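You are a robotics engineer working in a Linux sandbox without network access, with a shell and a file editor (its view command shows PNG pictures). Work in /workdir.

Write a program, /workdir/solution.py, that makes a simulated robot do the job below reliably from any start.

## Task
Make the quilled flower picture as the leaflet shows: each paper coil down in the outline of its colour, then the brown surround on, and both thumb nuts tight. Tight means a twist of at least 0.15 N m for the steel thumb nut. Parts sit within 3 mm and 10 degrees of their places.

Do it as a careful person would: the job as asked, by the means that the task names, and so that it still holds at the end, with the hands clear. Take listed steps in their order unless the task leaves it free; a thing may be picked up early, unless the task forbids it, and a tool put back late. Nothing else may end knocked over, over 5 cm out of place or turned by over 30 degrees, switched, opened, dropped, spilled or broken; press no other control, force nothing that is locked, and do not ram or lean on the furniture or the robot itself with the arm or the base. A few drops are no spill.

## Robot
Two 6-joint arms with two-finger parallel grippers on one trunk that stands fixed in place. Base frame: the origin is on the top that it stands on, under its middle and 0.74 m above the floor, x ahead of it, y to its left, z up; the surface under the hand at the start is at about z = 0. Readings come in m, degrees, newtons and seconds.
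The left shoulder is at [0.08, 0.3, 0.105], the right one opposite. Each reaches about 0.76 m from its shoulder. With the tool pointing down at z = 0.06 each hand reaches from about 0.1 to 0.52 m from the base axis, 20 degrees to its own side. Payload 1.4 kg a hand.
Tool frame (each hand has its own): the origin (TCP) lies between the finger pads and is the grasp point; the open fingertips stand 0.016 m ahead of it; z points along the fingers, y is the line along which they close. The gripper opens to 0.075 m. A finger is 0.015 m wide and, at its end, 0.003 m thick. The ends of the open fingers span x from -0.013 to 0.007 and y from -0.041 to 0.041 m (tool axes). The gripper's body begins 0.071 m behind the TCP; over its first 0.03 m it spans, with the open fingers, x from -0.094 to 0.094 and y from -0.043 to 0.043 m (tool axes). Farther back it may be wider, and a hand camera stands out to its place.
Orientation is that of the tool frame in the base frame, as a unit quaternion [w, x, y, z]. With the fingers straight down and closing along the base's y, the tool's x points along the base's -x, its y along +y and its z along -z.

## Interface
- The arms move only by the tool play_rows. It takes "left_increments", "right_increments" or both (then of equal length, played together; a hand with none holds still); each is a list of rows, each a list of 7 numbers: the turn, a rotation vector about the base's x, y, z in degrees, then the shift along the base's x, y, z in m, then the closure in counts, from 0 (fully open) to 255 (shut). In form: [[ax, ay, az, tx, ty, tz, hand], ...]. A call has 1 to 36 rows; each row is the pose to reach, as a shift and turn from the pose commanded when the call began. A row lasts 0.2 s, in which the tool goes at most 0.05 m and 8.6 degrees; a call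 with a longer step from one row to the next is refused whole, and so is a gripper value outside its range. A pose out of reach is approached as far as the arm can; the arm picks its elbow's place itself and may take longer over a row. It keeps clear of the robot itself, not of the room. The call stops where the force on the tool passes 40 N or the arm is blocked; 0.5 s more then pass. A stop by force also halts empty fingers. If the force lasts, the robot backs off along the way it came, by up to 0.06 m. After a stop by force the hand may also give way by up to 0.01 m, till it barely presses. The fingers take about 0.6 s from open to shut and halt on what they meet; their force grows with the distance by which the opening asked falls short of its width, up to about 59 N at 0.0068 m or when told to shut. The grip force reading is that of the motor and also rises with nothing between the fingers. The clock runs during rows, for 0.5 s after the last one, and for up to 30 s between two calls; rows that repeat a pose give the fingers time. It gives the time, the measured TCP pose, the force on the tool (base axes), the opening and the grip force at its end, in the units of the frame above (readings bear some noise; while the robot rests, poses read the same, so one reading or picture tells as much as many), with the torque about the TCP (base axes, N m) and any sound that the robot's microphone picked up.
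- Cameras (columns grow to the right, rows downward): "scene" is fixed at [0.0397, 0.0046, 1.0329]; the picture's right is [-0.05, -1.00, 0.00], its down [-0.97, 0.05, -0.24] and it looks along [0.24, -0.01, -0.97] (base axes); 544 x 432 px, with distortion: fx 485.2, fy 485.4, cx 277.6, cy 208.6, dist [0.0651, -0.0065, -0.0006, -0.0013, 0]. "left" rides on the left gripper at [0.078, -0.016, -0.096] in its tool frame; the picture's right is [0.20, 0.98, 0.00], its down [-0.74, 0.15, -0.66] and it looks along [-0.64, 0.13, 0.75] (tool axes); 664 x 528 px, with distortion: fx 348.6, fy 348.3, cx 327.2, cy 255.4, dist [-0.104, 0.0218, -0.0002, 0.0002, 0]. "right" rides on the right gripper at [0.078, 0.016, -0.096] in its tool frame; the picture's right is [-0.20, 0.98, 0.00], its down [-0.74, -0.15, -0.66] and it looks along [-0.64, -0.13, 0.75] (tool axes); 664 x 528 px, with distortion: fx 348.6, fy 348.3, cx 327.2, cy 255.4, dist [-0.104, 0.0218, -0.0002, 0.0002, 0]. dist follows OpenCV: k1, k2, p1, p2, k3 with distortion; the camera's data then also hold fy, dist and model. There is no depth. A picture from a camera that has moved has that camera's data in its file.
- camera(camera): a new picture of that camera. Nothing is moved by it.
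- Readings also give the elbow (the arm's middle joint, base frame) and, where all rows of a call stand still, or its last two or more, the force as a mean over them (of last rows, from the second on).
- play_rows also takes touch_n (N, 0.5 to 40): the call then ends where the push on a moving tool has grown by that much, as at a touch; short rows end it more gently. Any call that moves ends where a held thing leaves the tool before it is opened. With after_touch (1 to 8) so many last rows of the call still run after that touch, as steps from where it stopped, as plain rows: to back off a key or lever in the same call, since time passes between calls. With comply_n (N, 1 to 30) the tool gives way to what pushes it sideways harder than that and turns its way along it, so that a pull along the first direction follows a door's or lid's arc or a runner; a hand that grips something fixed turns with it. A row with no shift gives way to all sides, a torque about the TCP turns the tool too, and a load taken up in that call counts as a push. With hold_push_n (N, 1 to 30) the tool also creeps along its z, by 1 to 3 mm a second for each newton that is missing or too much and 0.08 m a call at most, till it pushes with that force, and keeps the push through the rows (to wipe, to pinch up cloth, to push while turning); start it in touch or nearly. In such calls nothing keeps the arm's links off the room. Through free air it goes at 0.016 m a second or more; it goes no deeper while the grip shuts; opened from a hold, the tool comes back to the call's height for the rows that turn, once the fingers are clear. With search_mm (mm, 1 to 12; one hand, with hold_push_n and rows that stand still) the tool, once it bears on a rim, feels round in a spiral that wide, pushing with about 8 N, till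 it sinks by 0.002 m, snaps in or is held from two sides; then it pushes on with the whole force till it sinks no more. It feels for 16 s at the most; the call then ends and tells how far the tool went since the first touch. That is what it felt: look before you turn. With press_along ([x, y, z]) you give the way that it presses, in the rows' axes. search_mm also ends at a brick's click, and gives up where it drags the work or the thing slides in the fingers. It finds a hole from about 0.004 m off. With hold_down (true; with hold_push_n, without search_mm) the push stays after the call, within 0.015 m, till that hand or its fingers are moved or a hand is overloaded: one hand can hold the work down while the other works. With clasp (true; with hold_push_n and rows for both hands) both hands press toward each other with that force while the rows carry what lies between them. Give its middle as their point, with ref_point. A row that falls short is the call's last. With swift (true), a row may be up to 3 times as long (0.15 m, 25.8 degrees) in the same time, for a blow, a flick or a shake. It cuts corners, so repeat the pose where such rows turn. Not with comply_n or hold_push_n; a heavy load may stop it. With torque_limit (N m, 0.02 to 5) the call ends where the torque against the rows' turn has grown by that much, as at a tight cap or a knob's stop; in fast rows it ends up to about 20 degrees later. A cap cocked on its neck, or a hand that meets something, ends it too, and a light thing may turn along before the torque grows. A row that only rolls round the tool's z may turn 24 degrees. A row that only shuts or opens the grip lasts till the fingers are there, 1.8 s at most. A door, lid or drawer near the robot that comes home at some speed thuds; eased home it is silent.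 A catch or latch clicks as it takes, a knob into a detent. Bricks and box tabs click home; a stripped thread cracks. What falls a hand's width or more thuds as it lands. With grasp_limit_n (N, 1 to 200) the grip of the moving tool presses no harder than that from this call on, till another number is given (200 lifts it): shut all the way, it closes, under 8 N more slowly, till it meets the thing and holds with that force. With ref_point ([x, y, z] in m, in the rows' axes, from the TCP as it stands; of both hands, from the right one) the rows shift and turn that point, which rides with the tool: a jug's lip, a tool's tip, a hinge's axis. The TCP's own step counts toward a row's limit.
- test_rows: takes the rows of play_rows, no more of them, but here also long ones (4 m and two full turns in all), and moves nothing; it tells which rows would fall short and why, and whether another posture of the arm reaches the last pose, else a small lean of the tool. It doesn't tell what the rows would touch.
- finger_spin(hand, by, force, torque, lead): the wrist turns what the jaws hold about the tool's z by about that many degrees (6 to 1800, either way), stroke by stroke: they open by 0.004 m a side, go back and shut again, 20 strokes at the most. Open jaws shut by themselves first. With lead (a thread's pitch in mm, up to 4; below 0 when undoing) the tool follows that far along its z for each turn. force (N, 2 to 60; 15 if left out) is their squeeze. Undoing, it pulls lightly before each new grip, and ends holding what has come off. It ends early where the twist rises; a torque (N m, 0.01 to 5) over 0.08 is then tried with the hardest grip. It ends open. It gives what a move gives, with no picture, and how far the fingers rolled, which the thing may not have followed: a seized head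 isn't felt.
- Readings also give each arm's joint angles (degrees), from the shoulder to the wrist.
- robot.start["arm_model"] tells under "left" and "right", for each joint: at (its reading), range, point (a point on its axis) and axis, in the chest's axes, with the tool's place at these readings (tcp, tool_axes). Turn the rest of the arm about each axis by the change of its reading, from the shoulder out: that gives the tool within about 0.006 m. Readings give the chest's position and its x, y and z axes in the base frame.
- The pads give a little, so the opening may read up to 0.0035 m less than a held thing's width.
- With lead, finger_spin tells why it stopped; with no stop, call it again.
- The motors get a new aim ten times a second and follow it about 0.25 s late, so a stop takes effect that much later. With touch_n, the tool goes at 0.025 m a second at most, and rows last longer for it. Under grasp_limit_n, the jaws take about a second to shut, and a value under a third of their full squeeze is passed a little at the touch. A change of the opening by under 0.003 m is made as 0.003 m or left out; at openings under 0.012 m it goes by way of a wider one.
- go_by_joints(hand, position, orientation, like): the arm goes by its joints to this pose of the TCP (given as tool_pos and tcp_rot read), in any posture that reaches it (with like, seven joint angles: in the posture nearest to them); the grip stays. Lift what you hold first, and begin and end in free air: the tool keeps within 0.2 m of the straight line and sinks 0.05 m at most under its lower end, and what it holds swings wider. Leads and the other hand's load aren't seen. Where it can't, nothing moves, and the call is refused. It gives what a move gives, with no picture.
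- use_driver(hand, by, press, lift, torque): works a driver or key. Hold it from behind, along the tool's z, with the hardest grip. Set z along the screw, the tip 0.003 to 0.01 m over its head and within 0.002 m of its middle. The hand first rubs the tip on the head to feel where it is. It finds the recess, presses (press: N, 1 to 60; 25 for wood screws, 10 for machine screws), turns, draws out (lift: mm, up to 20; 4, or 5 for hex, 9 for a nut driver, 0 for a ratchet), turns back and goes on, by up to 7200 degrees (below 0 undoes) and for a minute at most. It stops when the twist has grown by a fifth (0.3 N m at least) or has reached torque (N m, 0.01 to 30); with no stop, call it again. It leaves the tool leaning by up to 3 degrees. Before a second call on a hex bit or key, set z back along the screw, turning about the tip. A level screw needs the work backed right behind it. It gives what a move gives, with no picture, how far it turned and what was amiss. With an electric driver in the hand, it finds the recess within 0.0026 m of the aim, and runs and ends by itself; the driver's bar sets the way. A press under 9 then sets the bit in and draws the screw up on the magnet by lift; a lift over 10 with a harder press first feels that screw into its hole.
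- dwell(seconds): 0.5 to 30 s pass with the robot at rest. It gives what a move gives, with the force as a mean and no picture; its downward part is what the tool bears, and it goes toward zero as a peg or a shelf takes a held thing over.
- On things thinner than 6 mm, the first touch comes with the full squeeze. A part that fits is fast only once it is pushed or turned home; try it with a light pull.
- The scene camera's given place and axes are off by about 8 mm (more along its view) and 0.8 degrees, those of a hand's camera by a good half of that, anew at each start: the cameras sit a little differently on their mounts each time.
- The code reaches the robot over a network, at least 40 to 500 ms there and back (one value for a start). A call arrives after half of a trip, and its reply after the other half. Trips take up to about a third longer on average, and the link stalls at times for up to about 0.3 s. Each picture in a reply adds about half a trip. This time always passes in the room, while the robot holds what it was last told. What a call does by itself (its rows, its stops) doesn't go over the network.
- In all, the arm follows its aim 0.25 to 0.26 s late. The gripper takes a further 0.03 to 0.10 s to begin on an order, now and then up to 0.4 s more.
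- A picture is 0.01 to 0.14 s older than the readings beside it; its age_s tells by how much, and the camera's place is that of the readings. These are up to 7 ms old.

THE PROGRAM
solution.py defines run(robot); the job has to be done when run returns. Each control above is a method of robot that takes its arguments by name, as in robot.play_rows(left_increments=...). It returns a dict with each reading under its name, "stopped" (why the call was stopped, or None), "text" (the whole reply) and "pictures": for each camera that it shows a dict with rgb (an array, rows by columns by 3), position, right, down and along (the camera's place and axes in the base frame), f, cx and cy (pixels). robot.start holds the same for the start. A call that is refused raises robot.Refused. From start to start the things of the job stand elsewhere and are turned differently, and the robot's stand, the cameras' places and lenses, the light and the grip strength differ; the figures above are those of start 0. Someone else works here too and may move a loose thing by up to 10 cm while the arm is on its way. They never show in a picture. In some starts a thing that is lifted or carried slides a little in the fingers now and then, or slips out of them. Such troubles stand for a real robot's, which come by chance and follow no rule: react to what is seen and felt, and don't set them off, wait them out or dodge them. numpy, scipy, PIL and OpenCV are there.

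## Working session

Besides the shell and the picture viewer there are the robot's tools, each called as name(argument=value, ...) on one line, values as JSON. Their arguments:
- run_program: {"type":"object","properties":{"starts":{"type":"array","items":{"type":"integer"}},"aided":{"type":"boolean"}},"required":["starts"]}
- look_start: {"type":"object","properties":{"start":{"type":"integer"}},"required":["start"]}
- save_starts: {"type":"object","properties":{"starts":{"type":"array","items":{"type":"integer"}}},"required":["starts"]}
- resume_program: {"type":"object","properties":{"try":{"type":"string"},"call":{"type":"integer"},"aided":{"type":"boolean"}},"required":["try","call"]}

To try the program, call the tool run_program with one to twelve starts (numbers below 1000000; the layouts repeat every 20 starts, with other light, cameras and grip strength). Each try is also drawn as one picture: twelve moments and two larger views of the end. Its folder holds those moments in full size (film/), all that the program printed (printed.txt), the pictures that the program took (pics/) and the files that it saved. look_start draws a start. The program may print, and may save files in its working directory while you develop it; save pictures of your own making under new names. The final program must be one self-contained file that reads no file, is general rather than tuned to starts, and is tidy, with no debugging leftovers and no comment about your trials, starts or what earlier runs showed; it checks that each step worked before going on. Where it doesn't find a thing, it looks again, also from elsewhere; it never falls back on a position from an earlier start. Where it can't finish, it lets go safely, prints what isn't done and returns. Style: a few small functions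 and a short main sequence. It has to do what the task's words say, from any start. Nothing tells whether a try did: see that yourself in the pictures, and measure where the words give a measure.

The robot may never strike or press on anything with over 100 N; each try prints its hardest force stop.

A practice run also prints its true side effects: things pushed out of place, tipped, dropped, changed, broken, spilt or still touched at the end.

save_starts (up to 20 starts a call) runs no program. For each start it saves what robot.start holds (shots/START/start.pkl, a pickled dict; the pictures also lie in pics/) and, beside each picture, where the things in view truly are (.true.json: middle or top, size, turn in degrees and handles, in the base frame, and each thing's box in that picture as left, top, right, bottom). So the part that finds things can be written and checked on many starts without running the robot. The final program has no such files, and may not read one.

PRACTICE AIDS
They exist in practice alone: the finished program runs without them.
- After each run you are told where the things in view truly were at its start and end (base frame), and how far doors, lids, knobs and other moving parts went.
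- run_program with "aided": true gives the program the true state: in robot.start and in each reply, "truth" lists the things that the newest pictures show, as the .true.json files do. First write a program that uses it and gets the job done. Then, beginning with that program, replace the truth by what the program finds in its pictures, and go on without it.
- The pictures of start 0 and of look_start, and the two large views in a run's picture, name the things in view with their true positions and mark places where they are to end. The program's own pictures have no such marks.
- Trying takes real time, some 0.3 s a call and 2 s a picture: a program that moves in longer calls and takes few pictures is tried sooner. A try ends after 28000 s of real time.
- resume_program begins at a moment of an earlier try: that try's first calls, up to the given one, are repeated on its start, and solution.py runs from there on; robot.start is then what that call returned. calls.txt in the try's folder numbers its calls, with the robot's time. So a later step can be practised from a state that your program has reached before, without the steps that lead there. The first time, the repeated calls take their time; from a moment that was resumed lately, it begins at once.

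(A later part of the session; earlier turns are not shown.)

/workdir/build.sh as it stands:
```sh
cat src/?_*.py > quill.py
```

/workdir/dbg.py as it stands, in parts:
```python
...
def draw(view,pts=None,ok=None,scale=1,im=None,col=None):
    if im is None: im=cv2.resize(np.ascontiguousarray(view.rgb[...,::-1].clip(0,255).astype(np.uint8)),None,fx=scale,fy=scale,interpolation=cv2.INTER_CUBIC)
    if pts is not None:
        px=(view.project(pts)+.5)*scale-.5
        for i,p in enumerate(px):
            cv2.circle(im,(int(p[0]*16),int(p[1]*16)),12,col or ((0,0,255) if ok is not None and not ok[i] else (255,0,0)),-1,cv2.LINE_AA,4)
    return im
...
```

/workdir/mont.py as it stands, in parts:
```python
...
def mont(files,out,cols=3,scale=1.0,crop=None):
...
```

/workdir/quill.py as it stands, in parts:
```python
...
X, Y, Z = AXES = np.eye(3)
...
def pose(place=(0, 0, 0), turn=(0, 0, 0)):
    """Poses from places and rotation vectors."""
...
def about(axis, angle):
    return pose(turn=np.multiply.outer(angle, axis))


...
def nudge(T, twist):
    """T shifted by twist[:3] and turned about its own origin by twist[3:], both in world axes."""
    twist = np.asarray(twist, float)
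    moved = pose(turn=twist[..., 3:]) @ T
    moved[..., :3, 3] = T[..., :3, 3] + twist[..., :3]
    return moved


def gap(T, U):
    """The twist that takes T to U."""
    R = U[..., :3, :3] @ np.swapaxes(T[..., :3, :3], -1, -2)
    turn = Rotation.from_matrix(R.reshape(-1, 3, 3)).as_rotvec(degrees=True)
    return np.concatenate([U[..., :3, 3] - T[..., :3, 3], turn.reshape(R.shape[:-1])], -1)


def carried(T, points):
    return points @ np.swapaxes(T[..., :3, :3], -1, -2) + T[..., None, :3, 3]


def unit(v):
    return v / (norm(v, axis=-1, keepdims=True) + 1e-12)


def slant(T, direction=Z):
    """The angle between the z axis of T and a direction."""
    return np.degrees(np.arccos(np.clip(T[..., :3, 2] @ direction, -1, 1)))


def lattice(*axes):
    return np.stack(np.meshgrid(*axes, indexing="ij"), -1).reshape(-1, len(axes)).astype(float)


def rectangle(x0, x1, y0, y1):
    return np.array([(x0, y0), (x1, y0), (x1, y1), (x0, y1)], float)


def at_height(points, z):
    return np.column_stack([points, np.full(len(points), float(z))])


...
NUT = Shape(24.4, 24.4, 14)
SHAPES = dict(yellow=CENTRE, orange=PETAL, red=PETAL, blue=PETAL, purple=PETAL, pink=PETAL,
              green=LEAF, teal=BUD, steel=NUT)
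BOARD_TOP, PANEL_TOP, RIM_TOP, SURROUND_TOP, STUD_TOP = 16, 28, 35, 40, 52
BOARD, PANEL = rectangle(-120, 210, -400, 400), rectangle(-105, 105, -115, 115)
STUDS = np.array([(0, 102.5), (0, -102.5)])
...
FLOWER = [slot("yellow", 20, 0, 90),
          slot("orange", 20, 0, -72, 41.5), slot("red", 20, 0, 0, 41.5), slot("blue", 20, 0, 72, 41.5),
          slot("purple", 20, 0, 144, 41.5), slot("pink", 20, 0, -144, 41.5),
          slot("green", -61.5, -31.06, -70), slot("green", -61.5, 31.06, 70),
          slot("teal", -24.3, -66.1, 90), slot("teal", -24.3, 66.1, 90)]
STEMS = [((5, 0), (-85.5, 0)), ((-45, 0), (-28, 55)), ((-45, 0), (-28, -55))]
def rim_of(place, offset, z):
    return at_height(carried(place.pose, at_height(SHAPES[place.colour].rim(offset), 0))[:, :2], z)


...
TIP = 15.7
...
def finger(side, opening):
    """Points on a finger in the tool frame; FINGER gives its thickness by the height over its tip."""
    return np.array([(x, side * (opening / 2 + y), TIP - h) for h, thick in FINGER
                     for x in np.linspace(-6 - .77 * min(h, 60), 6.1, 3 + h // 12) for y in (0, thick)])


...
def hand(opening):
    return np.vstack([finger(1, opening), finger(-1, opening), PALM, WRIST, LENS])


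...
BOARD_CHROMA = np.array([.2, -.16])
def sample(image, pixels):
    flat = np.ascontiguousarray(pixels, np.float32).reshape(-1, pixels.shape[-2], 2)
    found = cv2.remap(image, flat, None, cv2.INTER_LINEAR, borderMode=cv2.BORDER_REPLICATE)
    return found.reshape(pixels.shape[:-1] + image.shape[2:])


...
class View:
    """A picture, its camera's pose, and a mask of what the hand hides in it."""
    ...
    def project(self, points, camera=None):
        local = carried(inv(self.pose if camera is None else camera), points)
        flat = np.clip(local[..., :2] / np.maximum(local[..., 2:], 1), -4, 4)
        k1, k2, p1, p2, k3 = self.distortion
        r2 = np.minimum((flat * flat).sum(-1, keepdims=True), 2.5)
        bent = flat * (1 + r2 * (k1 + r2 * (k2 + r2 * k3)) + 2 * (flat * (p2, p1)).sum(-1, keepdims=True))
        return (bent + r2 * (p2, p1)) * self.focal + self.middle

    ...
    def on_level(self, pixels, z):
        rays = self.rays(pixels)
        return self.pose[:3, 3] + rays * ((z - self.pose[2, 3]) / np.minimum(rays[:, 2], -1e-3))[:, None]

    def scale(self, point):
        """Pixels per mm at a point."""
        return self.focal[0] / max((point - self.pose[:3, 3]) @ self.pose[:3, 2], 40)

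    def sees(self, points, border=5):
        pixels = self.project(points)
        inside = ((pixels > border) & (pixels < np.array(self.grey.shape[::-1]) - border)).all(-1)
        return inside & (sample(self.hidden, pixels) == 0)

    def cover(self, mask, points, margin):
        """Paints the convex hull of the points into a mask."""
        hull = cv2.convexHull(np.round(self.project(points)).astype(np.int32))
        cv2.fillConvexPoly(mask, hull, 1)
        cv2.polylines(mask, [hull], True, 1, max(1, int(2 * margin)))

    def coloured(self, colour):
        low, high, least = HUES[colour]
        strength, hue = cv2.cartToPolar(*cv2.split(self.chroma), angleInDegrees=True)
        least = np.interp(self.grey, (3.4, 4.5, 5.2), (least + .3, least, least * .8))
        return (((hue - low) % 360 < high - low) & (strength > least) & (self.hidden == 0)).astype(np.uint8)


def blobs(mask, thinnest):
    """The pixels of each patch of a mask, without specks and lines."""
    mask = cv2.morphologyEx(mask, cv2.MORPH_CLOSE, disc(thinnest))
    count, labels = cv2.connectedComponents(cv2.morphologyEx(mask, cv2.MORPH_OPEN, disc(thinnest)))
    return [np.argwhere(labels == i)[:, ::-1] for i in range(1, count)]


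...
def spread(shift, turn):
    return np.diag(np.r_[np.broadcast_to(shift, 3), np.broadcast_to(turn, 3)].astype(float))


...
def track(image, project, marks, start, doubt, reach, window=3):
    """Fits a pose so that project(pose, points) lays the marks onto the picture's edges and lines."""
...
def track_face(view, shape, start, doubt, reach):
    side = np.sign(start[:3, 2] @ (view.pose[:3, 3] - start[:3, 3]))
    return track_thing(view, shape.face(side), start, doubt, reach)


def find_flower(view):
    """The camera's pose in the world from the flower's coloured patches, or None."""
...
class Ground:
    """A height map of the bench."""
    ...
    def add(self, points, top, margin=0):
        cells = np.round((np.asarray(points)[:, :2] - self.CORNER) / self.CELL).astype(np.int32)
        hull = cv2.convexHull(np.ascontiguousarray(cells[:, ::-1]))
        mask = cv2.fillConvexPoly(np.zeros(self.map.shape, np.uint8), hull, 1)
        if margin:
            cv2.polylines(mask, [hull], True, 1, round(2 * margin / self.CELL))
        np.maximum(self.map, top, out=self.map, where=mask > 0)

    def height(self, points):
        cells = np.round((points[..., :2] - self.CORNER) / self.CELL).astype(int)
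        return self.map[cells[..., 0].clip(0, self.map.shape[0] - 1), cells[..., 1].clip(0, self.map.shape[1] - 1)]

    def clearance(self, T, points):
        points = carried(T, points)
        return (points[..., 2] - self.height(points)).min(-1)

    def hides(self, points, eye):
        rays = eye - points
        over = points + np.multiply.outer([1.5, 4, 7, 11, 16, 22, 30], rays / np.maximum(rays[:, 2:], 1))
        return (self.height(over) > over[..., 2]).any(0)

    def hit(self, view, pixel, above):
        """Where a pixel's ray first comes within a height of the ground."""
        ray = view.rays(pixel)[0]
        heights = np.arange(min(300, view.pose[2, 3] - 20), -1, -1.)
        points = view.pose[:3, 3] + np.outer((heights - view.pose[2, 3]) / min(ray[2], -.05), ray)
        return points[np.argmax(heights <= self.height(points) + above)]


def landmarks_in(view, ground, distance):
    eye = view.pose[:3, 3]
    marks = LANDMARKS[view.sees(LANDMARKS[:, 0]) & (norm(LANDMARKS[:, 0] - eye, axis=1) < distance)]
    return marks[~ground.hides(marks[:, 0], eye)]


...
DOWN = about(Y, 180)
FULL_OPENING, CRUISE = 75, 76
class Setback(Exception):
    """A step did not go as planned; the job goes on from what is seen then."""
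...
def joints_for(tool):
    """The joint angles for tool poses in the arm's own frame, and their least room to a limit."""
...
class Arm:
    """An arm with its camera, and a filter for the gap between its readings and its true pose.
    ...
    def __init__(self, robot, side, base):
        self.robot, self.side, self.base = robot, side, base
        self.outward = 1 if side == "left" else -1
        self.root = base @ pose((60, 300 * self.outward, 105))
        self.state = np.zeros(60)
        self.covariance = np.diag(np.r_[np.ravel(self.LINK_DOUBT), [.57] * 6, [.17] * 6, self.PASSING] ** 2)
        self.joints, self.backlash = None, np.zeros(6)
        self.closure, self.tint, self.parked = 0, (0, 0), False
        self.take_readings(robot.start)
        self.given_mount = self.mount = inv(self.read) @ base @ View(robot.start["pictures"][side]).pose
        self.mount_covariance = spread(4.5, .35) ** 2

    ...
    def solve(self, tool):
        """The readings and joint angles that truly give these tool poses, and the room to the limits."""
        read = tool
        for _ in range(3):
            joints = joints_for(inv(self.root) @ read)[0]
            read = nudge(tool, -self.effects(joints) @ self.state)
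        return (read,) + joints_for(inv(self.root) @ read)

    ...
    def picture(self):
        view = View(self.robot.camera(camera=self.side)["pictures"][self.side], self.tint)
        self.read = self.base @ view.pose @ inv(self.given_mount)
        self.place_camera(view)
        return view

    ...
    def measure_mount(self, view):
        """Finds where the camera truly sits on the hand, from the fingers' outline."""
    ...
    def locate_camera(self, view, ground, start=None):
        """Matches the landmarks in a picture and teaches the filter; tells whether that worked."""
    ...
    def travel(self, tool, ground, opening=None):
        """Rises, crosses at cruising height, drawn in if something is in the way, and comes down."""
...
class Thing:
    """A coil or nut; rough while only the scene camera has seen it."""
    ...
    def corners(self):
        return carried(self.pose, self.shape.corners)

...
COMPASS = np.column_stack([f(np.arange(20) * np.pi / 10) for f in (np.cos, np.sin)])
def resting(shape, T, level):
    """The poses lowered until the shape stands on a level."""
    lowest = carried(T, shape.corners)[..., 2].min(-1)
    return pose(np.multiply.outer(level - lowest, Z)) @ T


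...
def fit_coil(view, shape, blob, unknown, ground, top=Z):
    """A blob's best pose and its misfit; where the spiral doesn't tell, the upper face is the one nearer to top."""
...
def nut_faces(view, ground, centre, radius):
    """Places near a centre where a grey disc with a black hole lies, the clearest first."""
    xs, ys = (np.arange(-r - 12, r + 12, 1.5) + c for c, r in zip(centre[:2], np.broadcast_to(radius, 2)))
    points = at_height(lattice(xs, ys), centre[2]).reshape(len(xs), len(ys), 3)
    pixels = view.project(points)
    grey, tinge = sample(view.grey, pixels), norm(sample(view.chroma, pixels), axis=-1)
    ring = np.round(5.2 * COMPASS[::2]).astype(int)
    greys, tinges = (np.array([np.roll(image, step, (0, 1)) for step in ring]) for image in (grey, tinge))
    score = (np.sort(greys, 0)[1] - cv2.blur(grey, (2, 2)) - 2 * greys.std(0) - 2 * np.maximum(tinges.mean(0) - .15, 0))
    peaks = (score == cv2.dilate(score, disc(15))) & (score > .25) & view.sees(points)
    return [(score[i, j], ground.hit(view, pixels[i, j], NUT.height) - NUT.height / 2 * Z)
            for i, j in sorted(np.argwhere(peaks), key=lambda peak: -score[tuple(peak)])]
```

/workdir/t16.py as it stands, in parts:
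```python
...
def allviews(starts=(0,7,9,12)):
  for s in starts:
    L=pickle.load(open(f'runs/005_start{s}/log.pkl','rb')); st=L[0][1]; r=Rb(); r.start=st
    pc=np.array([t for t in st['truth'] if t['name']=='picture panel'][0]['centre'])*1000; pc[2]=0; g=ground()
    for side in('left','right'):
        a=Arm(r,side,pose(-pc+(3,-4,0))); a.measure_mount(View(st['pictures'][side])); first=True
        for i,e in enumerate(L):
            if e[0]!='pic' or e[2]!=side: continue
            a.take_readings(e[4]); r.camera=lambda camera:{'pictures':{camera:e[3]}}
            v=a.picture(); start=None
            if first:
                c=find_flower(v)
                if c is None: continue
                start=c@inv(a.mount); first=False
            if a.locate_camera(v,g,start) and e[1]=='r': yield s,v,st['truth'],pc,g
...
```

View /workdir/v/a.png

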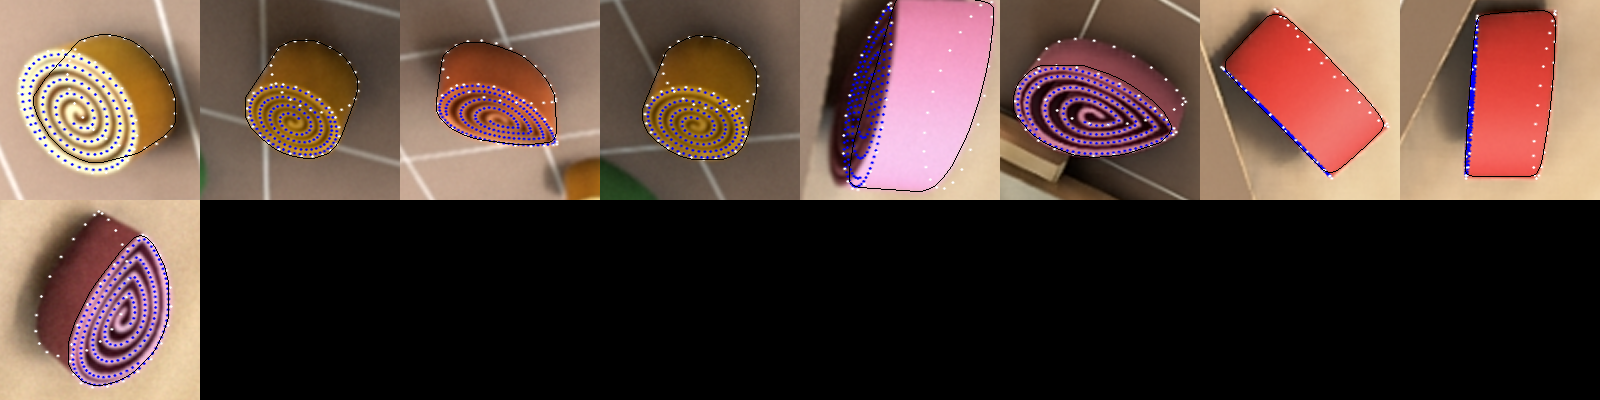

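```bash
cd /workdir && cat > src/e_bench.py <<'E'
# ---------------------------------------------------------------- the bench

SURROUND_BARS = [rectangle(-105, -89, -115, 115), rectangle(89, 105, -115, 115),
                 rectangle(-105, 105, -115, -90), rectangle(-105, 105, 90, 115)]
LEAFLET_FOOT, LEAFLET_WIDTH, LEAFLET_SLOPE = 230, 420, 2.0
WORK_AREA = np.array([(-260, -540), (330, 430)])


class Bench:
    """All that is known of the room: the arms, the loose things and what is already in place."""

    def __init__(self, robot):
        self.robot, self.things, self.placed, self.surround, self.tint = robot, [], [], None, (0, 0)
        view = View(robot.start["pictures"]["scene"])
        given, self.camera = view.pose, find_flower(view)
        if self.camera is None:
            raise Setback("the flower is not in sight")
        base = self.camera @ inv(given)
        origin = inv(base)[:2, 3]
        self.base = about(Z, gap(np.eye(4), base)[5]) @ pose(-np.r_[origin, 0])
        self.arms = [Arm(robot, side, self.base) for side in ("left", "right")]
        self.map_fixtures(-450, 450)

    def map_fixtures(self, leaflet_right, leaflet_left):
        self.fixed = ground = Ground()
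        ground.add(BOARD, BOARD_TOP)
        ground.add(PANEL, PANEL_TOP)
        for part in rectangle(-114, 114, -20, 20), rectangle(-20, 20, -124, 124):
            ground.add(part, 25)
        for place in FLOWER:
            ground.add(rim_of(place, 3, 0), RIM_TOP)
        for stud in STUDS:
            ground.add(stud + 3.5 * COMPASS, STUD_TOP)
        for y in 190, 340:
            ground.add(rectangle(-105, 105, y - 6, y + 6), 24)
        for x in range(0, 134, 4):
            ground.add(rectangle(LEAFLET_FOOT + x, 440, leaflet_right, leaflet_left), 8 + LEAFLET_SLOPE * x)
        for centre, radius in [(self.base[:2, 3], 60)] + [(arm.root[:2, 3], 65) for arm in self.arms]:
            ground.add(centre + radius * COMPASS, 400)
        ground.add(rectangle(-600, 600, -950, -620), 600)
        ground.add(rectangle(440, 600, -950, 950), 600)
        ground.add(rectangle(-200, 600, 435, 950), 125)

    def ground(self, without=None, margin=0):
        ground = Ground()
        ground.map[:] = self.fixed.map
        for thing in self.things + self.placed:
            if thing is not without:
                ground.add(thing.corners, thing.corners[:, 2].max(), margin and margin + 2 * thing.rough)
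        if self.surround is not None and self.surround is not without:
            for bar in SURROUND_BARS:
                top = carried(self.surround, at_height(bar, 6))
                ground.add(top, top[:, 2].max(), margin)
        return ground

    def park(self, arm):
        """Folds an arm out to its side, as far as there is room."""
        if not arm.parked:
            tools = arm.root @ about(Z, arm.outward * np.arange(75, -1, -15)) @ pose((180, 0, 50)) @ DOWN
            ground = self.ground()
            free = ground.clearance(tools, hand(FULL_OPENING)) > 0
            arm.travel(tools[free.argmax() if free.any() else -1], ground)
            arm.parked = True

    def take(self, arm):
        for other in self.arms:
            if other is not arm:
                self.park(other)
        return arm

    def look(self, arm, without=None):
        view = arm.picture()
        arm.locate_camera(view, self.ground(without))
        return view

    def scene(self):
        view = View(self.robot.camera(camera="scene")["pictures"]["scene"], self.tint)
        view.pose = self.camera
        return view

    def board_tint(self, view):
        """A camera's colour cast, from the bare board in its picture."""
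        points = at_height(lattice(np.arange(-80, 200, 12.5), np.arange(-387, 150, 12.5)), BOARD_TOP)
        points = points[view.sees(points) & ~self.ground().hides(points, view.pose[:3, 3])]
        return np.median(sample(view.chroma, view.project(points)), 0) - BOARD_CHROMA if len(points) > 20 else 0

    def measure_room(self):
        """Fixes the scene camera's pose and colour cast, and finds where the leaflet stands."""
        for arm in self.arms:
            self.park(arm)
        view = self.scene()
        self.camera = view.pose = track(view.log[..., 2], lambda T, points: view.project(points, T),
                                        landmarks_in(view, self.ground(), 2000), view.pose, spread(15, 1.5), 6).pose
        self.tint = self.board_tint(view)
        ys = np.arange(-500, 500, 2.)
        sheet = np.array([[(LEAFLET_FOOT + 4 + z / LEAFLET_SLOPE, y, z) for y in ys] for z in range(10, 60, 5)])
        white = (norm(sample(view.chroma, view.project(sheet)) - self.tint, axis=-1) < .15).mean(0)
        middle = ys[np.convolve(white, np.ones(LEAFLET_WIDTH // 2), "same").argmax()]
        self.map_fixtures(middle - LEAFLET_WIDTH / 2 - 12, middle + LEAFLET_WIDTH / 2 + 12)

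    def viewpoint(self, arm, spot, distance, yaw=0.0):
        """A reachable tool pose that shows a spot above the fingers, turned by about yaw from straight out."""
        choices = lattice(yaw + np.arange(-90, 91, 15), np.arange(0, 46, 5))
        out = spot - arm.root[:3, 3]
        tools = (pose(spot, np.degrees(np.arctan2(out[1], out[0])) * Z) @ about(Y, -choices[:, 1])
                 @ about(Z, choices[:, 0]) @ DOWN @ pose((-10, 0, -distance)))
        costs = effort(arm, tools, self.ground(), FULL_OPENING) + np.abs(choices - (yaw, 0)) @ (.2, .3)
        if costs.min() == np.inf:
            raise Setback("that spot can't be looked at")
        return tools[costs.argmin()]

    def calibrate(self, arm):
        """Looks at the flower from several sides until the hand knows its fingers and its place."""
        self.take(arm)
        fingers = places = 0
        for yaw, distance, opening in ((0, 150, 75), (60, 130, 45), (-60, 110, 30), (30, 170, 60), (-30, 120, 50)):
            arm.travel(self.viewpoint(arm, np.array([-10, 0, PANEL_TOP]), distance, yaw), self.ground(), opening)
            view = arm.picture()
            fingers += arm.measure_mount(view)
            camera = None if places else find_flower(view)
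            if places or camera is not None:
                located = arm.locate_camera(view, self.ground(), None if places else camera @ inv(arm.mount))
                arm.tint = arm.tint + located * self.board_tint(view)
                places += located
            if fingers >= 2 and places >= 3:
                return
        if not (fingers and places):
            raise Setback(f"the {arm.side} hand can't find its bearings")

    # ---- loose things

    def painted(self, view, colour):
        """A mask of the panel's own patches of a colour, and of coils that are in place."""
        mask = np.zeros_like(view.hidden)
        for place in FLOWER:
            if place.colour == colour:
                view.cover(mask, np.vstack([rim_of(place, 1.5, z) for z in (PANEL_TOP, RIM_TOP)]), 1)
        for thing in self.placed:
            view.cover(mask, thing.corners, 2)
        for stem in STEMS if colour == "green" else []:
            view.cover(mask, at_height(np.array(stem), PANEL_TOP), 1 + 2 * view.scale(np.zeros(3)))
        return mask

    def in_work_area(self, spot):
        return (WORK_AREA[0] < spot[:2]).all() and (spot[:2] < WORK_AREA[1]).all() and spot[2] < 62

    def coil_blobs(self, view, colour, scale):
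        """Blobs of a colour that may be a loose coil, with their places, and a mask of what can't be told."""
        unknown = self.painted(view, colour) | view.hidden
        found = []
        for blob in blobs(view.coloured(colour) & ~unknown, 1 + 3.5 * scale):
            spot = self.fixed.hit(view, blob.mean(0), 10)
            size = len(blob) / view.scale(spot) ** 2 / (SHAPES[colour].length * SHAPES[colour].width)
            if self.in_work_area(spot) and .25 < size < 4:
                found.append((blob, spot))
        unknown[[0, -1]] = unknown[:, [0, -1]] = 1
        return found, unknown

    def sightings(self, view, colour, scale):
        """Poses of the things of a colour that a picture shows, the clearest first."""
        if colour == "steel":
            spots = [spot for spot in nut_faces(view, self.fixed, np.r_[WORK_AREA.mean(0), 30], np.ptp(WORK_AREA, axis=0) / 2)
                     if self.in_work_area(spot) and norm(STUDS - spot[:2], axis=1).min() > 9]
            return [pose(spot) for spot in spots]
        found, unknown = self.coil_blobs(view, colour, scale)
        fits = [fit_coil(view, SHAPES[colour], blob, unknown, self.fixed) for blob, _ in found]
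        return [T for _, T in sorted(fits, key=lambda fit: fit[0])]

    def survey(self, view, colours=SHAPES):
        """Adds what a picture newly shows; things that are out of sight are kept."""
        for colour in colours:
            total = len(STUDS) if colour == "steel" else sum(place.colour == colour for place in FLOWER)
            loose = total - sum(thing.colour == colour for thing in self.placed)
            known = [thing for thing in self.things if thing.colour == colour]
            seen = []
            for T in self.sightings(view, colour, view.scale(view.on_level(view.middle, 25)[0])) if loose else []:
                same = [thing for thing in known if norm((thing.pose - T)[:2, 3]) < 14]
                seen.append(same[0] if same else Thing(colour, T))
            self.things = ([thing for thing in self.things if thing.colour != colour]
                           + list(dict.fromkeys(seen + known))[:loose])

    def observe(self, arm, thing):
        """Takes a close look at a thing; it is forgotten if it isn't about where it was."""
        view, was = self.look(arm), thing.pose
        ground, T = self.ground(thing), None
        if thing.shape is NUT:
            spots = nut_faces(view, ground, was[:3, 3] + 7 * Z, 25)
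            T = fit_nut(view, spots[0]) if spots else None
        else:
            found, unknown = self.coil_blobs(view, thing.colour, view.scale(was[:3, 3]))
            near = [blob for blob, spot in found if norm((spot - was[:3, 3])[:2]) < 30]
            if near:
                T = fit_coil(view, thing.shape, max(near, key=len), unknown, ground, was[:3, 2])[1]
        if T is None:
            self.things.remove(thing)
            raise Setback(f"the {thing.colour} part is not where it was")
        thing.pose, thing.rough = T, False

    def find(self, colour):
        """A loose thing of a colour; looks again with the arms away, and then with the hands, if need be."""
        def known():
            return [thing for thing in self.things if thing.colour == colour]

        self.survey(self.scene())
        if not known():
            for arm in self.arms:
                self.park(arm)
            self.survey(self.scene())
        for x, y in [] if known() else SEARCH_SPOTS:
            arm = self.take(min(self.arms, key=lambda arm: abs(arm.root[1, 3] - y)))
            arm.travel(self.viewpoint(arm, np.array([x, y, BOARD_TOP]), 170), self.ground(), FULL_OPENING)
            self.survey(self.look(arm), [colour])
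            if known():
                break
        if not known():
            raise Setback(f"no {colour} part is in sight")
        return known()


SEARCH_SPOTS = [(0, 0)] + [(x, y) for y in (-130, -280, -420, 130, 300) for x in (-110, 40, 170)]


E
cat > src/f_plan.py <<'E'
# ---------------------------------------------------------------- planning grasps

PLAY, ROLL = 12, (40, -32)
Grasps = namedtuple("Grasps", "tools width costs rolls")
Move = namedtuple("Move", "cost arm tool width release final")


def effort(arm, tools, ground, opening):
    """How awkward tool poses are for an arm; infinite where it can't reach or the hand would hit something."""
    costs = np.full(tools.shape[:-2], np.inf)
    likely = joints_for(inv(arm.root) @ tools)[1] > -12
    likely[likely] = ground.clearance(tools[likely], hand(opening)) > .5
    if likely.any():
        room = arm.solve(tools[likely])[2]
        costs[likely] = np.where(room > 2.5, np.maximum(0, 12 - room), np.inf)
    return costs


def on_side(thing):
    return 50 <= slant(thing.pose) < 130


def grasps(thing, quarter, tilts, floor):
    """Tool poses, in the thing's frame, that pinch it with level jaws, floor mm above its lowest point.

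    The jaws close across a flat thing or on the faces of one that lies on its side, or a quarter turn
    from that. A positive tilt lowers the camera."""
    across = thing.pose[:3, 2 if on_side(thing) else 1]
    headings = np.degrees(np.arctan2(across[1], across[0])) + 90 * quarter + np.array([-90, 90])
    if thing.shape.round and not on_side(thing):
        headings = np.arange(0, 360, 20)
    choices = lattice(headings, tilts)
    tools = about(Z, choices[:, 0]) @ DOWN @ about(Y, -choices[:, 1]) @ pose((1, 0, 5 - TIP))
    belly = carried(thing.pose, thing.shape.belly * X[None])[0]
    spans = (thing.corners - belly) @ tools[:, :3, 1].T
    places = belly + tools[:, :3, 1] * (spans.max(0) + spans.min(0))[:, None] / 2
    places[:, 2] = thing.corners[:, 2].min() + floor - carried(tools, finger(1, 0))[..., 2].min(1)
    return Grasps(inv(thing.pose) @ pose(places) @ tools, np.ptp(spans, axis=0).max(), .2 * np.abs(choices[:, 1]),
                  np.zeros(len(tools)))


def useful_grasps(thing):
    """The grasps that bring a thing on: into its place if it is upright, else a quarter roll toward that."""
    if thing.shape is NUT and thing.upright:
        return grasps(thing, 0, [0], 4)
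    if thing.upright:
        found = grasps(thing, 0, (-10, 0, 10, 20), 9.5)
        return found._replace(costs=3 * found.costs)
    found = grasps(thing, 1, ROLL, 3)
    rolls = np.resize([ROLL[0] - ROLL[1], ROLL[1] - ROLL[0]], len(found.tools))
    after = slant(thing.pose @ found.tools @ about(Y, rolls) @ inv(found.tools))
    return found._replace(costs=np.where(after < slant(thing.pose) - 40, 8 * (rolls < 0), np.inf), rolls=rolls)


def ending_efforts(bench, arm, thing, found, goals):
    """For each grasp and goal, the effort of letting the thing go there."""
    if not thing.upright:
        return np.zeros((len(found.tools), 1))
    tools = goals @ found.tools[:, None]
    return effort(arm, tools, bench.ground(thing), found.width + 7) + .03 * np.abs(arm.solve(tools)[1][..., 5])


def free_spots(bench, ground):
    """Level places with room round them, those near both arms first."""
    spots = at_height(lattice(np.arange(-230, 190, 15), np.arange(-330, 200, 15)), 0)
    spots[:, 2] = ground.height(spots)
    inner, outer = (ground.height(spots[:, None] + at_height(np.vstack([r * COMPASS for r in radii]), 0)) - spots[:, 2:]
                    for radii in ((8, 16, 24), (32, 42)))
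    spots = spots[(np.abs(inner).max(1) == 0) & (outer.max(1) <= 12) & (spots[:, 2] <= PANEL_TOP)]
    spots = spots[np.argsort(norm(spots - carried(bench.base, np.array([(260, 0, 0)])), axis=1))]
    chosen = []
    for spot in spots:
        if len(chosen) < 30 and all(norm(spot - other) > 35 for other in chosen):
            chosen.append(spot)
    return np.array(chosen)


def best_set_down(bench, arm, thing, grasp, width, roll, goals):
    """Where and how to put a thing down, rolled in the hand, so that the step after is easy: cost and pose."""
    ground = bench.ground(thing, 2)
    spots, yaws = free_spots(bench, ground), about(Z, np.arange(0, 360, 30))

    def laid(angle):
        T = thing.pose @ grasp @ about(Y, angle) @ inv(grasp)
        T[:3, 3] = 0
        return (pose(spots)[:, None] @ yaws @ resting(thing.shape, T, .5)).reshape(-1, 4, 4)

    releases, rests = laid(roll), laid(90 * np.sign(roll))
    costs = effort(arm, releases @ grasp, ground, width + PLAY)
    costs += np.repeat(.15 * np.arange(len(spots)) + 4 * (spots[:, 2] == 0), len(yaws))
    usable = np.argsort(costs)[:min(200, np.isfinite(costs).sum())]
    if not len(usable):
        return np.inf, None
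    then = Thing(thing.colour, rests[usable[0]])
    found, outlook = useful_grasps(then), np.full(len(usable), 60.)
    for other in bench.arms:
        ends = found.costs + ending_efforts(bench, other, then, found, goals).min(1)
        best = np.argsort(ends, kind="stable")[:6]
        starts = effort(other, rests[usable, None] @ found.tools[best], ground, found.width + PLAY + 4)
        outlook = np.minimum(outlook, (1.5 * starts + ends[best]).min(1) + 2 * (other is not arm))
    costs = costs[usable] + outlook
    return costs.min(), releases[usable[costs.argmin()]]


def ranked_picks(bench, thing, sets):
    """The grasps that some arm can take, the easiest first."""
    ground, picks = bench.ground(thing, 2), []
    for arm in bench.arms:
        for found in sets:
            tools = thing.pose @ found.tools
            way = np.minimum(.1 * np.abs(gap(arm.tool, tools)).sum(1), 8) + 3 * arm.parked
            costs = found.costs + way + effort(arm, tools, ground, found.width + PLAY)
            picks += [(costs[i], arm, found, i) for i in np.flatnonzero(costs < np.inf)]
    return sorted(picks, key=lambda pick: pick[0])


def plan(bench, thing, goals, direct=True):
    """The best next move: straight to a goal if possible, else a roll, else a carry to a better spot."""
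    goals = (goals[:, None] @ about(Z, thing.shape.twists)).reshape(-1, 4, 4)
    useful, moves = useful_grasps(thing), []
    picks = ranked_picks(bench, thing, [useful])
    if thing.upright:
        ends = {arm: ending_efforts(bench, arm, thing, useful, goals) for arm in bench.arms}
        moves = [Move(cost + ends[arm][i].min(), arm, thing.pose @ useful.tools[i], useful.width,
                      goals[ends[arm][i].argmin()], True) for cost, arm, _, i in picks if direct]
        picks = []
    for _ in range(2):
        for cost, arm, found, i in picks[:4]:
            more, release = best_set_down(bench, arm, thing, found.tools[i], found.width, found.rolls[i], goals)
            moves.append(Move(cost + more + 40, arm, thing.pose @ found.tools[i], found.width, release, False))
        best = min(moves, key=lambda move: move.cost, default=None)
        if best and best.cost < np.inf:
            return best
        sets = [(grasps(thing, quarter, range(-30, 41, 10), floor), 8 * quarter + floor)
                for quarter in (0, 1)[:2 - (thing.shape.round and not on_side(thing))] for floor in (3, 7, 11)]
        picks = ranked_picks(bench, thing, [found._replace(costs=found.costs + more) for found, more in sets])
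    raise Setback(f"the {thing.colour} part can't be grasped")


E
python3 - <<'E'
s=open('/workdir/src/d_things.py').read()
s=s.replace('''    return [(score[i, j], ground.hit(view, pixels[i, j], NUT.height) - NUT.height / 2 * Z)
            for i, j in sorted(np.argwhere(peaks), key=lambda peak: -score[tuple(peak)])]
''','''    return [ground.hit(view, pixels[i, j], NUT.height) - NUT.height / 2 * Z
            for i, j in sorted(np.argwhere(peaks), key=lambda peak: -score[tuple(peak)])]


def fit_nut(view, spot):
    fit = track_face(view, NUT, pose(spot), spread((3, 3, .5), 1), 3)
    return fit.pose if fit.score > .3 else None
''')
open('/workdir/src/d_things.py','w').write(s)
s=open('/workdir/src/c_arm.py').read()
s=s.replace("self.closure, self.tint, self.parked = 0, (0, 0), False","self.closure, self.tint, self.parked = 0, np.zeros(2), False")
open('/workdir/src/c_arm.py','w').write(s)
E
sh build.sh
cat > t17.py <<'E'
# offline planning test on the 20 layouts with the true poses
from quill import *
import quill, pickle, json, time, sys
np.set_printoptions(suppress=True,linewidth=200,precision=1)
class Rb: pass
names='yellow red orange pink purple blue green teal green teal'.split()
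def truth(s):
    T=json.load(open(f'shots/{s}/pics/000_scene.true.json'))['things']
    return T
for s in map(int,sys.argv[1:]):
    st=pickle.load(open(f'shots/{s}/start.pkl','rb')); r=Rb(); r.start=st; r.camera=lambda camera: st
    b=Bench(r); T=truth(s); pc=np.array([t for t in T if t['name']=='picture panel'][0]['centre'])*1000; pc[2]=0
    for a in b.arms: a.parked=True
    b.measure_room(); t=time.time(); b.survey(b.scene()); ts=time.time()-t
    m=b.fixed.map[int((250+600)/2)]; ys=np.flatnonzero((m>30)&(m<100))*2-950
    print(s,pc[:2],'leaflet',ys.min(),ys.max(),'seen',len(b.things),round(ts,1),end=' ')
    things=[]
    for n,t in list(zip(names,T))+[('steel',t) for t in T if 'nut' in t['name']]:
        c=np.array(t['centre'])*1000-pc; P=pose(c,t['yaw']*Z)@about(X,t['tilt'])
        if t['tilt']==90: P=P@about(Z,2*SHAPES[n].belly)
        e=[norm((x.pose-P)[:2,3]) for x in b.things if x.colour==n]
        if not e or min(e)>4: print('MISS',n,np.round(e),end=' ')
        things.append(Thing(n,P)); things[-1].rough=False
    b.things=things; b.surround=pose((0,265,30)); out=[]; t=time.time(); n=0
    b.base=pose(-pc); b.arms=[Arm(r,x,b.base) for x in('left','right')]; b.map_fixtures(ys.min(),ys.max())
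    for a in b.arms: a.parked=True
    for colour,goal in [(p.colour,p.pose) for p in FLOWER]+[('steel',pose((0,y,47))) for y in(102.5,-102.5)]:
        th=[x for x in b.things if x.colour==colour][0]; txt=colour[:3]+':'
        if colour=='steel': b.surround=pose((0,0,34)); b.fixed.map[b.fixed.map==52]=40
        for k in range(6):
            try: mv=plan(b,th,goal[None]); n+=1
            except Setback as e: txt+='FAIL'; break
            tilt=180-slant(mv.tool); txt+=(mv.arm.side[0].upper() if mv.final else mv.arm.side[0])+('%d'%round(tilt) if tilt>3 else '')
            th.pose=mv.release
            if mv.final: break
            sl=slant(th.pose); tgt=90*round(sl/90); ax=unit(np.cross(Z,th.pose[:3,2]))
            lv=th.corners[:,2].min()-.5; th.pose=resting(th.shape,nudge(th.pose,np.r_[0,0,0,ax*(tgt-sl)]),lv)
        b.things.remove(th); b.placed.append(th); out.append(txt)
    print('\n    ',' '.join(out),'|',n,round(time.time()-t,1))
E
python3 t17.py $(seq 0 19)
```

```text
0 [335.  85.] leaflet -8 432 seen 12 0.5 
     yel:L ora:R10 red:r20L blu:R20 pur:R20 pin:rr40L gre:R gre:R10 tea:R tea:R20 ste:L ste:L | 15 1.6
1 [335. 135.] leaflet -152 292 seen 11 0.4 MISS blue [] MISS steel [413. 110.] 
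     yel:L ora:rL red:ll40L blu:rr40L pur:r10L pin:L gre:R10 gre:R20 tea:r20r40L tea:r30L ste:L ste:L | 21 3.4
2 [285.  85.] leaflet 6 432 seen 12 0.5 MISS yellow [405.] 
     yel:L ora:R red:l30L blu:rL pur:R pin:R gre:R gre:R10 tea:r32R tea:L ste:L ste:L | 15 1.8
3 [335.  35.] leaflet -32 412 seen 12 0.4 MISS orange [7.] 
     yel:L ora:R red:R10 blu:R10 pur:R pin:rR gre:l30L gre:R tea:R10 tea:R10 ste:rL ste:l20R | 16 2.6
4 [335.  35.] leaflet -36 408 seen 11 0.4 MISS green [200.] 
     yel:L ora:R red:r10L blu:R10 pur:R pin:lL gre:R gre:R tea:R tea:R20 ste:r10L ste:L | 15 2.1
5 [335.  35.] leaflet 0 432 seen 12 0.4 MISS purple [6.] MISS green [145.  10.] MISS steel [224. 357.] 
     yel:L ora:r30r40R red:r30L blu:rL pur:R pin:R gre:R gre:R tea:R tea:R10 ste:r20L ste:L | 17 2.5
6 [335.  35.] leaflet -66 378 seen 12 0.4 
     yel:R ora:r40r40R red:rL blu:rL pur:R pin:L gre:R gre:R tea:R tea:L10 ste:r10L ste:l20R | 18 2.9
7 [335. 185.] leaflet -138 306 seen 12 0.4 MISS orange [131.] 
     yel:L ora:r20L red:L blu:L20 pur:l20L pin:L gre:L10 gre:rL tea:ll40L tea:L ste:l20L ste:L | 18 3.4
8 [335.  85.] leaflet -66 378 seen 12 0.3 
     yel:L ora:r40r40L red:L blu:rL pur:R pin:R10 gre:R gre:R10 tea:r20l40L tea:R20 ste:L ste:R | 17 2.0
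9 [285.  85.] leaflet -122 322 seen 12 0.4 MISS yellow [508.] 
     yel:L ora:rR red:r10r40L blu:R20 pur:R pin:L gre:R gre:R10 tea:R10 tea:L ste:L ste:R | 15 1.5
10 [335.  35.] leaflet -28 416 seen 12 0.3 MISS blue [6.] 
     yel:L ora:R red:R10 blu:R10 pur:R pin:R gre:R gre:R tea:R10 tea:R10 ste:r10L ste:L | 13 1.2
11 [335.  85.] leaflet -258 186 seen 12 0.4 MISS yellow [482.] 
     yel:L ora:R10 red:rL blu:R20 pur:R20 pin:R10 gre:R20 gre:R10 tea:rr40L tea:L20 ste:L ste:L | 15 1.6
12 [335.  35.] leaflet -34 410 seen 12 0.3 
     yel:L ora:R red:FAIL blu:R10 pur:R pin:L gre:R gre:R tea:R tea:R10 ste:rL ste:L | 12 1.3
13 [335. 135.] leaflet -188 256 seen 12 0.4 
     yel:L ora:rr40L red:rL blu:rL pur:rL pin:FAIL gre:L10 gre:R20 tea:R tea:L10 ste:L ste:L | 16 2.6
14 [335. 135.] leaflet -32 412 seen 12 0.4 MISS teal [305.  10.] MISS steel [161. 238.] 
     yel:L ora:rL red:L10 blu:r10L pur:rL pin:R10 gre:R10 gre:R20 tea:R tea:r20L ste:L ste:l10L | 17 3.3
15 [335. 135.] leaflet -150 294 seen 12 0.3 MISS steel [242. 257.] 
     yel:L ora:R20 red:L10 blu:rL pur:rL pin:FAIL gre:L10 gre:R20 tea:r32L tea:r10L ste:L ste:l10L | 16 3.0
16 [335.  35.] leaflet -288 156 seen 12 0.4 
     yel:R ora:R red:L20 blu:R10 pur:R pin:R gre:L10 gre:R10 tea:R tea:R20 ste:r20L ste:L | 13 1.2
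17 [335.  35.] leaflet -120 324 seen 12 0.3 MISS steel [572. 188.] 
     yel:R ora:R red:R10 blu:rL pur:R pin:L20 gre:L gre:R10 tea:R tea:R ste:L ste:R | 13 1.2
18 [335. 135.] leaflet -68 376 seen 12 0.4 MISS yellow [676.] 
     yel:L ora:R20 red:L blu:rL pur:rL pin:L10 gre:L gre:R20 tea:R tea:r10L ste:r20L ste:L | 16 2.8
19 [335. -15.] leaflet -220 224 seen 10 0.3 MISS purple [] MISS green [473.] 
     yel:R ora:R red:rr40R10 blu:r20l40r40L pur:R pin:R gre:L20 gre:R tea:r20R tea:R ste:R ste:R | 18 2.0
```

```bash
cd /workdir && cat > t18.py <<'E'
from quill import *
import pickle, json, sys; from dbg import *
np.set_printoptions(suppress=True,linewidth=200,precision=1)
class Rb: pass
names='yellow red orange pink purple blue green teal green teal'.split()
ims=[]
for s in (12,13,15):
    T=json.load(open(f'shots/{s}/pics/000_scene.true.json'))['things']; print(s,[(n,t['centre'],t['yaw'],t['tilt']) for n,t in zip(names,T) if n==('red' if s==12 else 'pink')])
for s in (0,9,2,18,5,17):
    st=pickle.load(open(f'shots/{s}/start.pkl','rb')); r=Rb(); r.start=st; r.camera=lambda camera: st
    if s in(0,9):
        L=pickle.load(open(f'runs/005_start{s}/log.pkl','rb')); e=[e for e in L if e[0]=='pic' and e[2]=='scene'][-1]; r.camera=lambda camera:{'pictures':{'scene':e[3]}}
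    b=Bench(r)
    for a in b.arms: a.parked=True
    b.measure_room(); v=b.scene(); im=draw(v)
    ys=np.arange(-500,500,10.)
    draw(v,np.array([(LEAFLET_FOOT + 4 + z / LEAFLET_SLOPE, y, z) for y in ys for z in (0,60,265)]),im=im)
    for c in('yellow','orange','steel'):
        for i,T in enumerate(b.sightings(v,c,.5)):
            u=v.project(T[None,:3,3])[0].astype(int); cv2.circle(im,tuple(map(int,u)),9,(0,0,255)); cv2.putText(im,c[0]+str(i),(int(u[0])+9,int(u[1])),0,.4,(0,0,255))
    ims.append(im)
mont(ims,'v/a.png',3)
E
python3 t18.py
```

```text
12 [('red', [0.172, -0.281, 0.009], 55.0, 0)]
13 [('pink', [0.201, -0.041, 0.009], 114.0, 0)]
15 [('pink', [0.202, -0.047, 0.009], 114.0, 0)]
```

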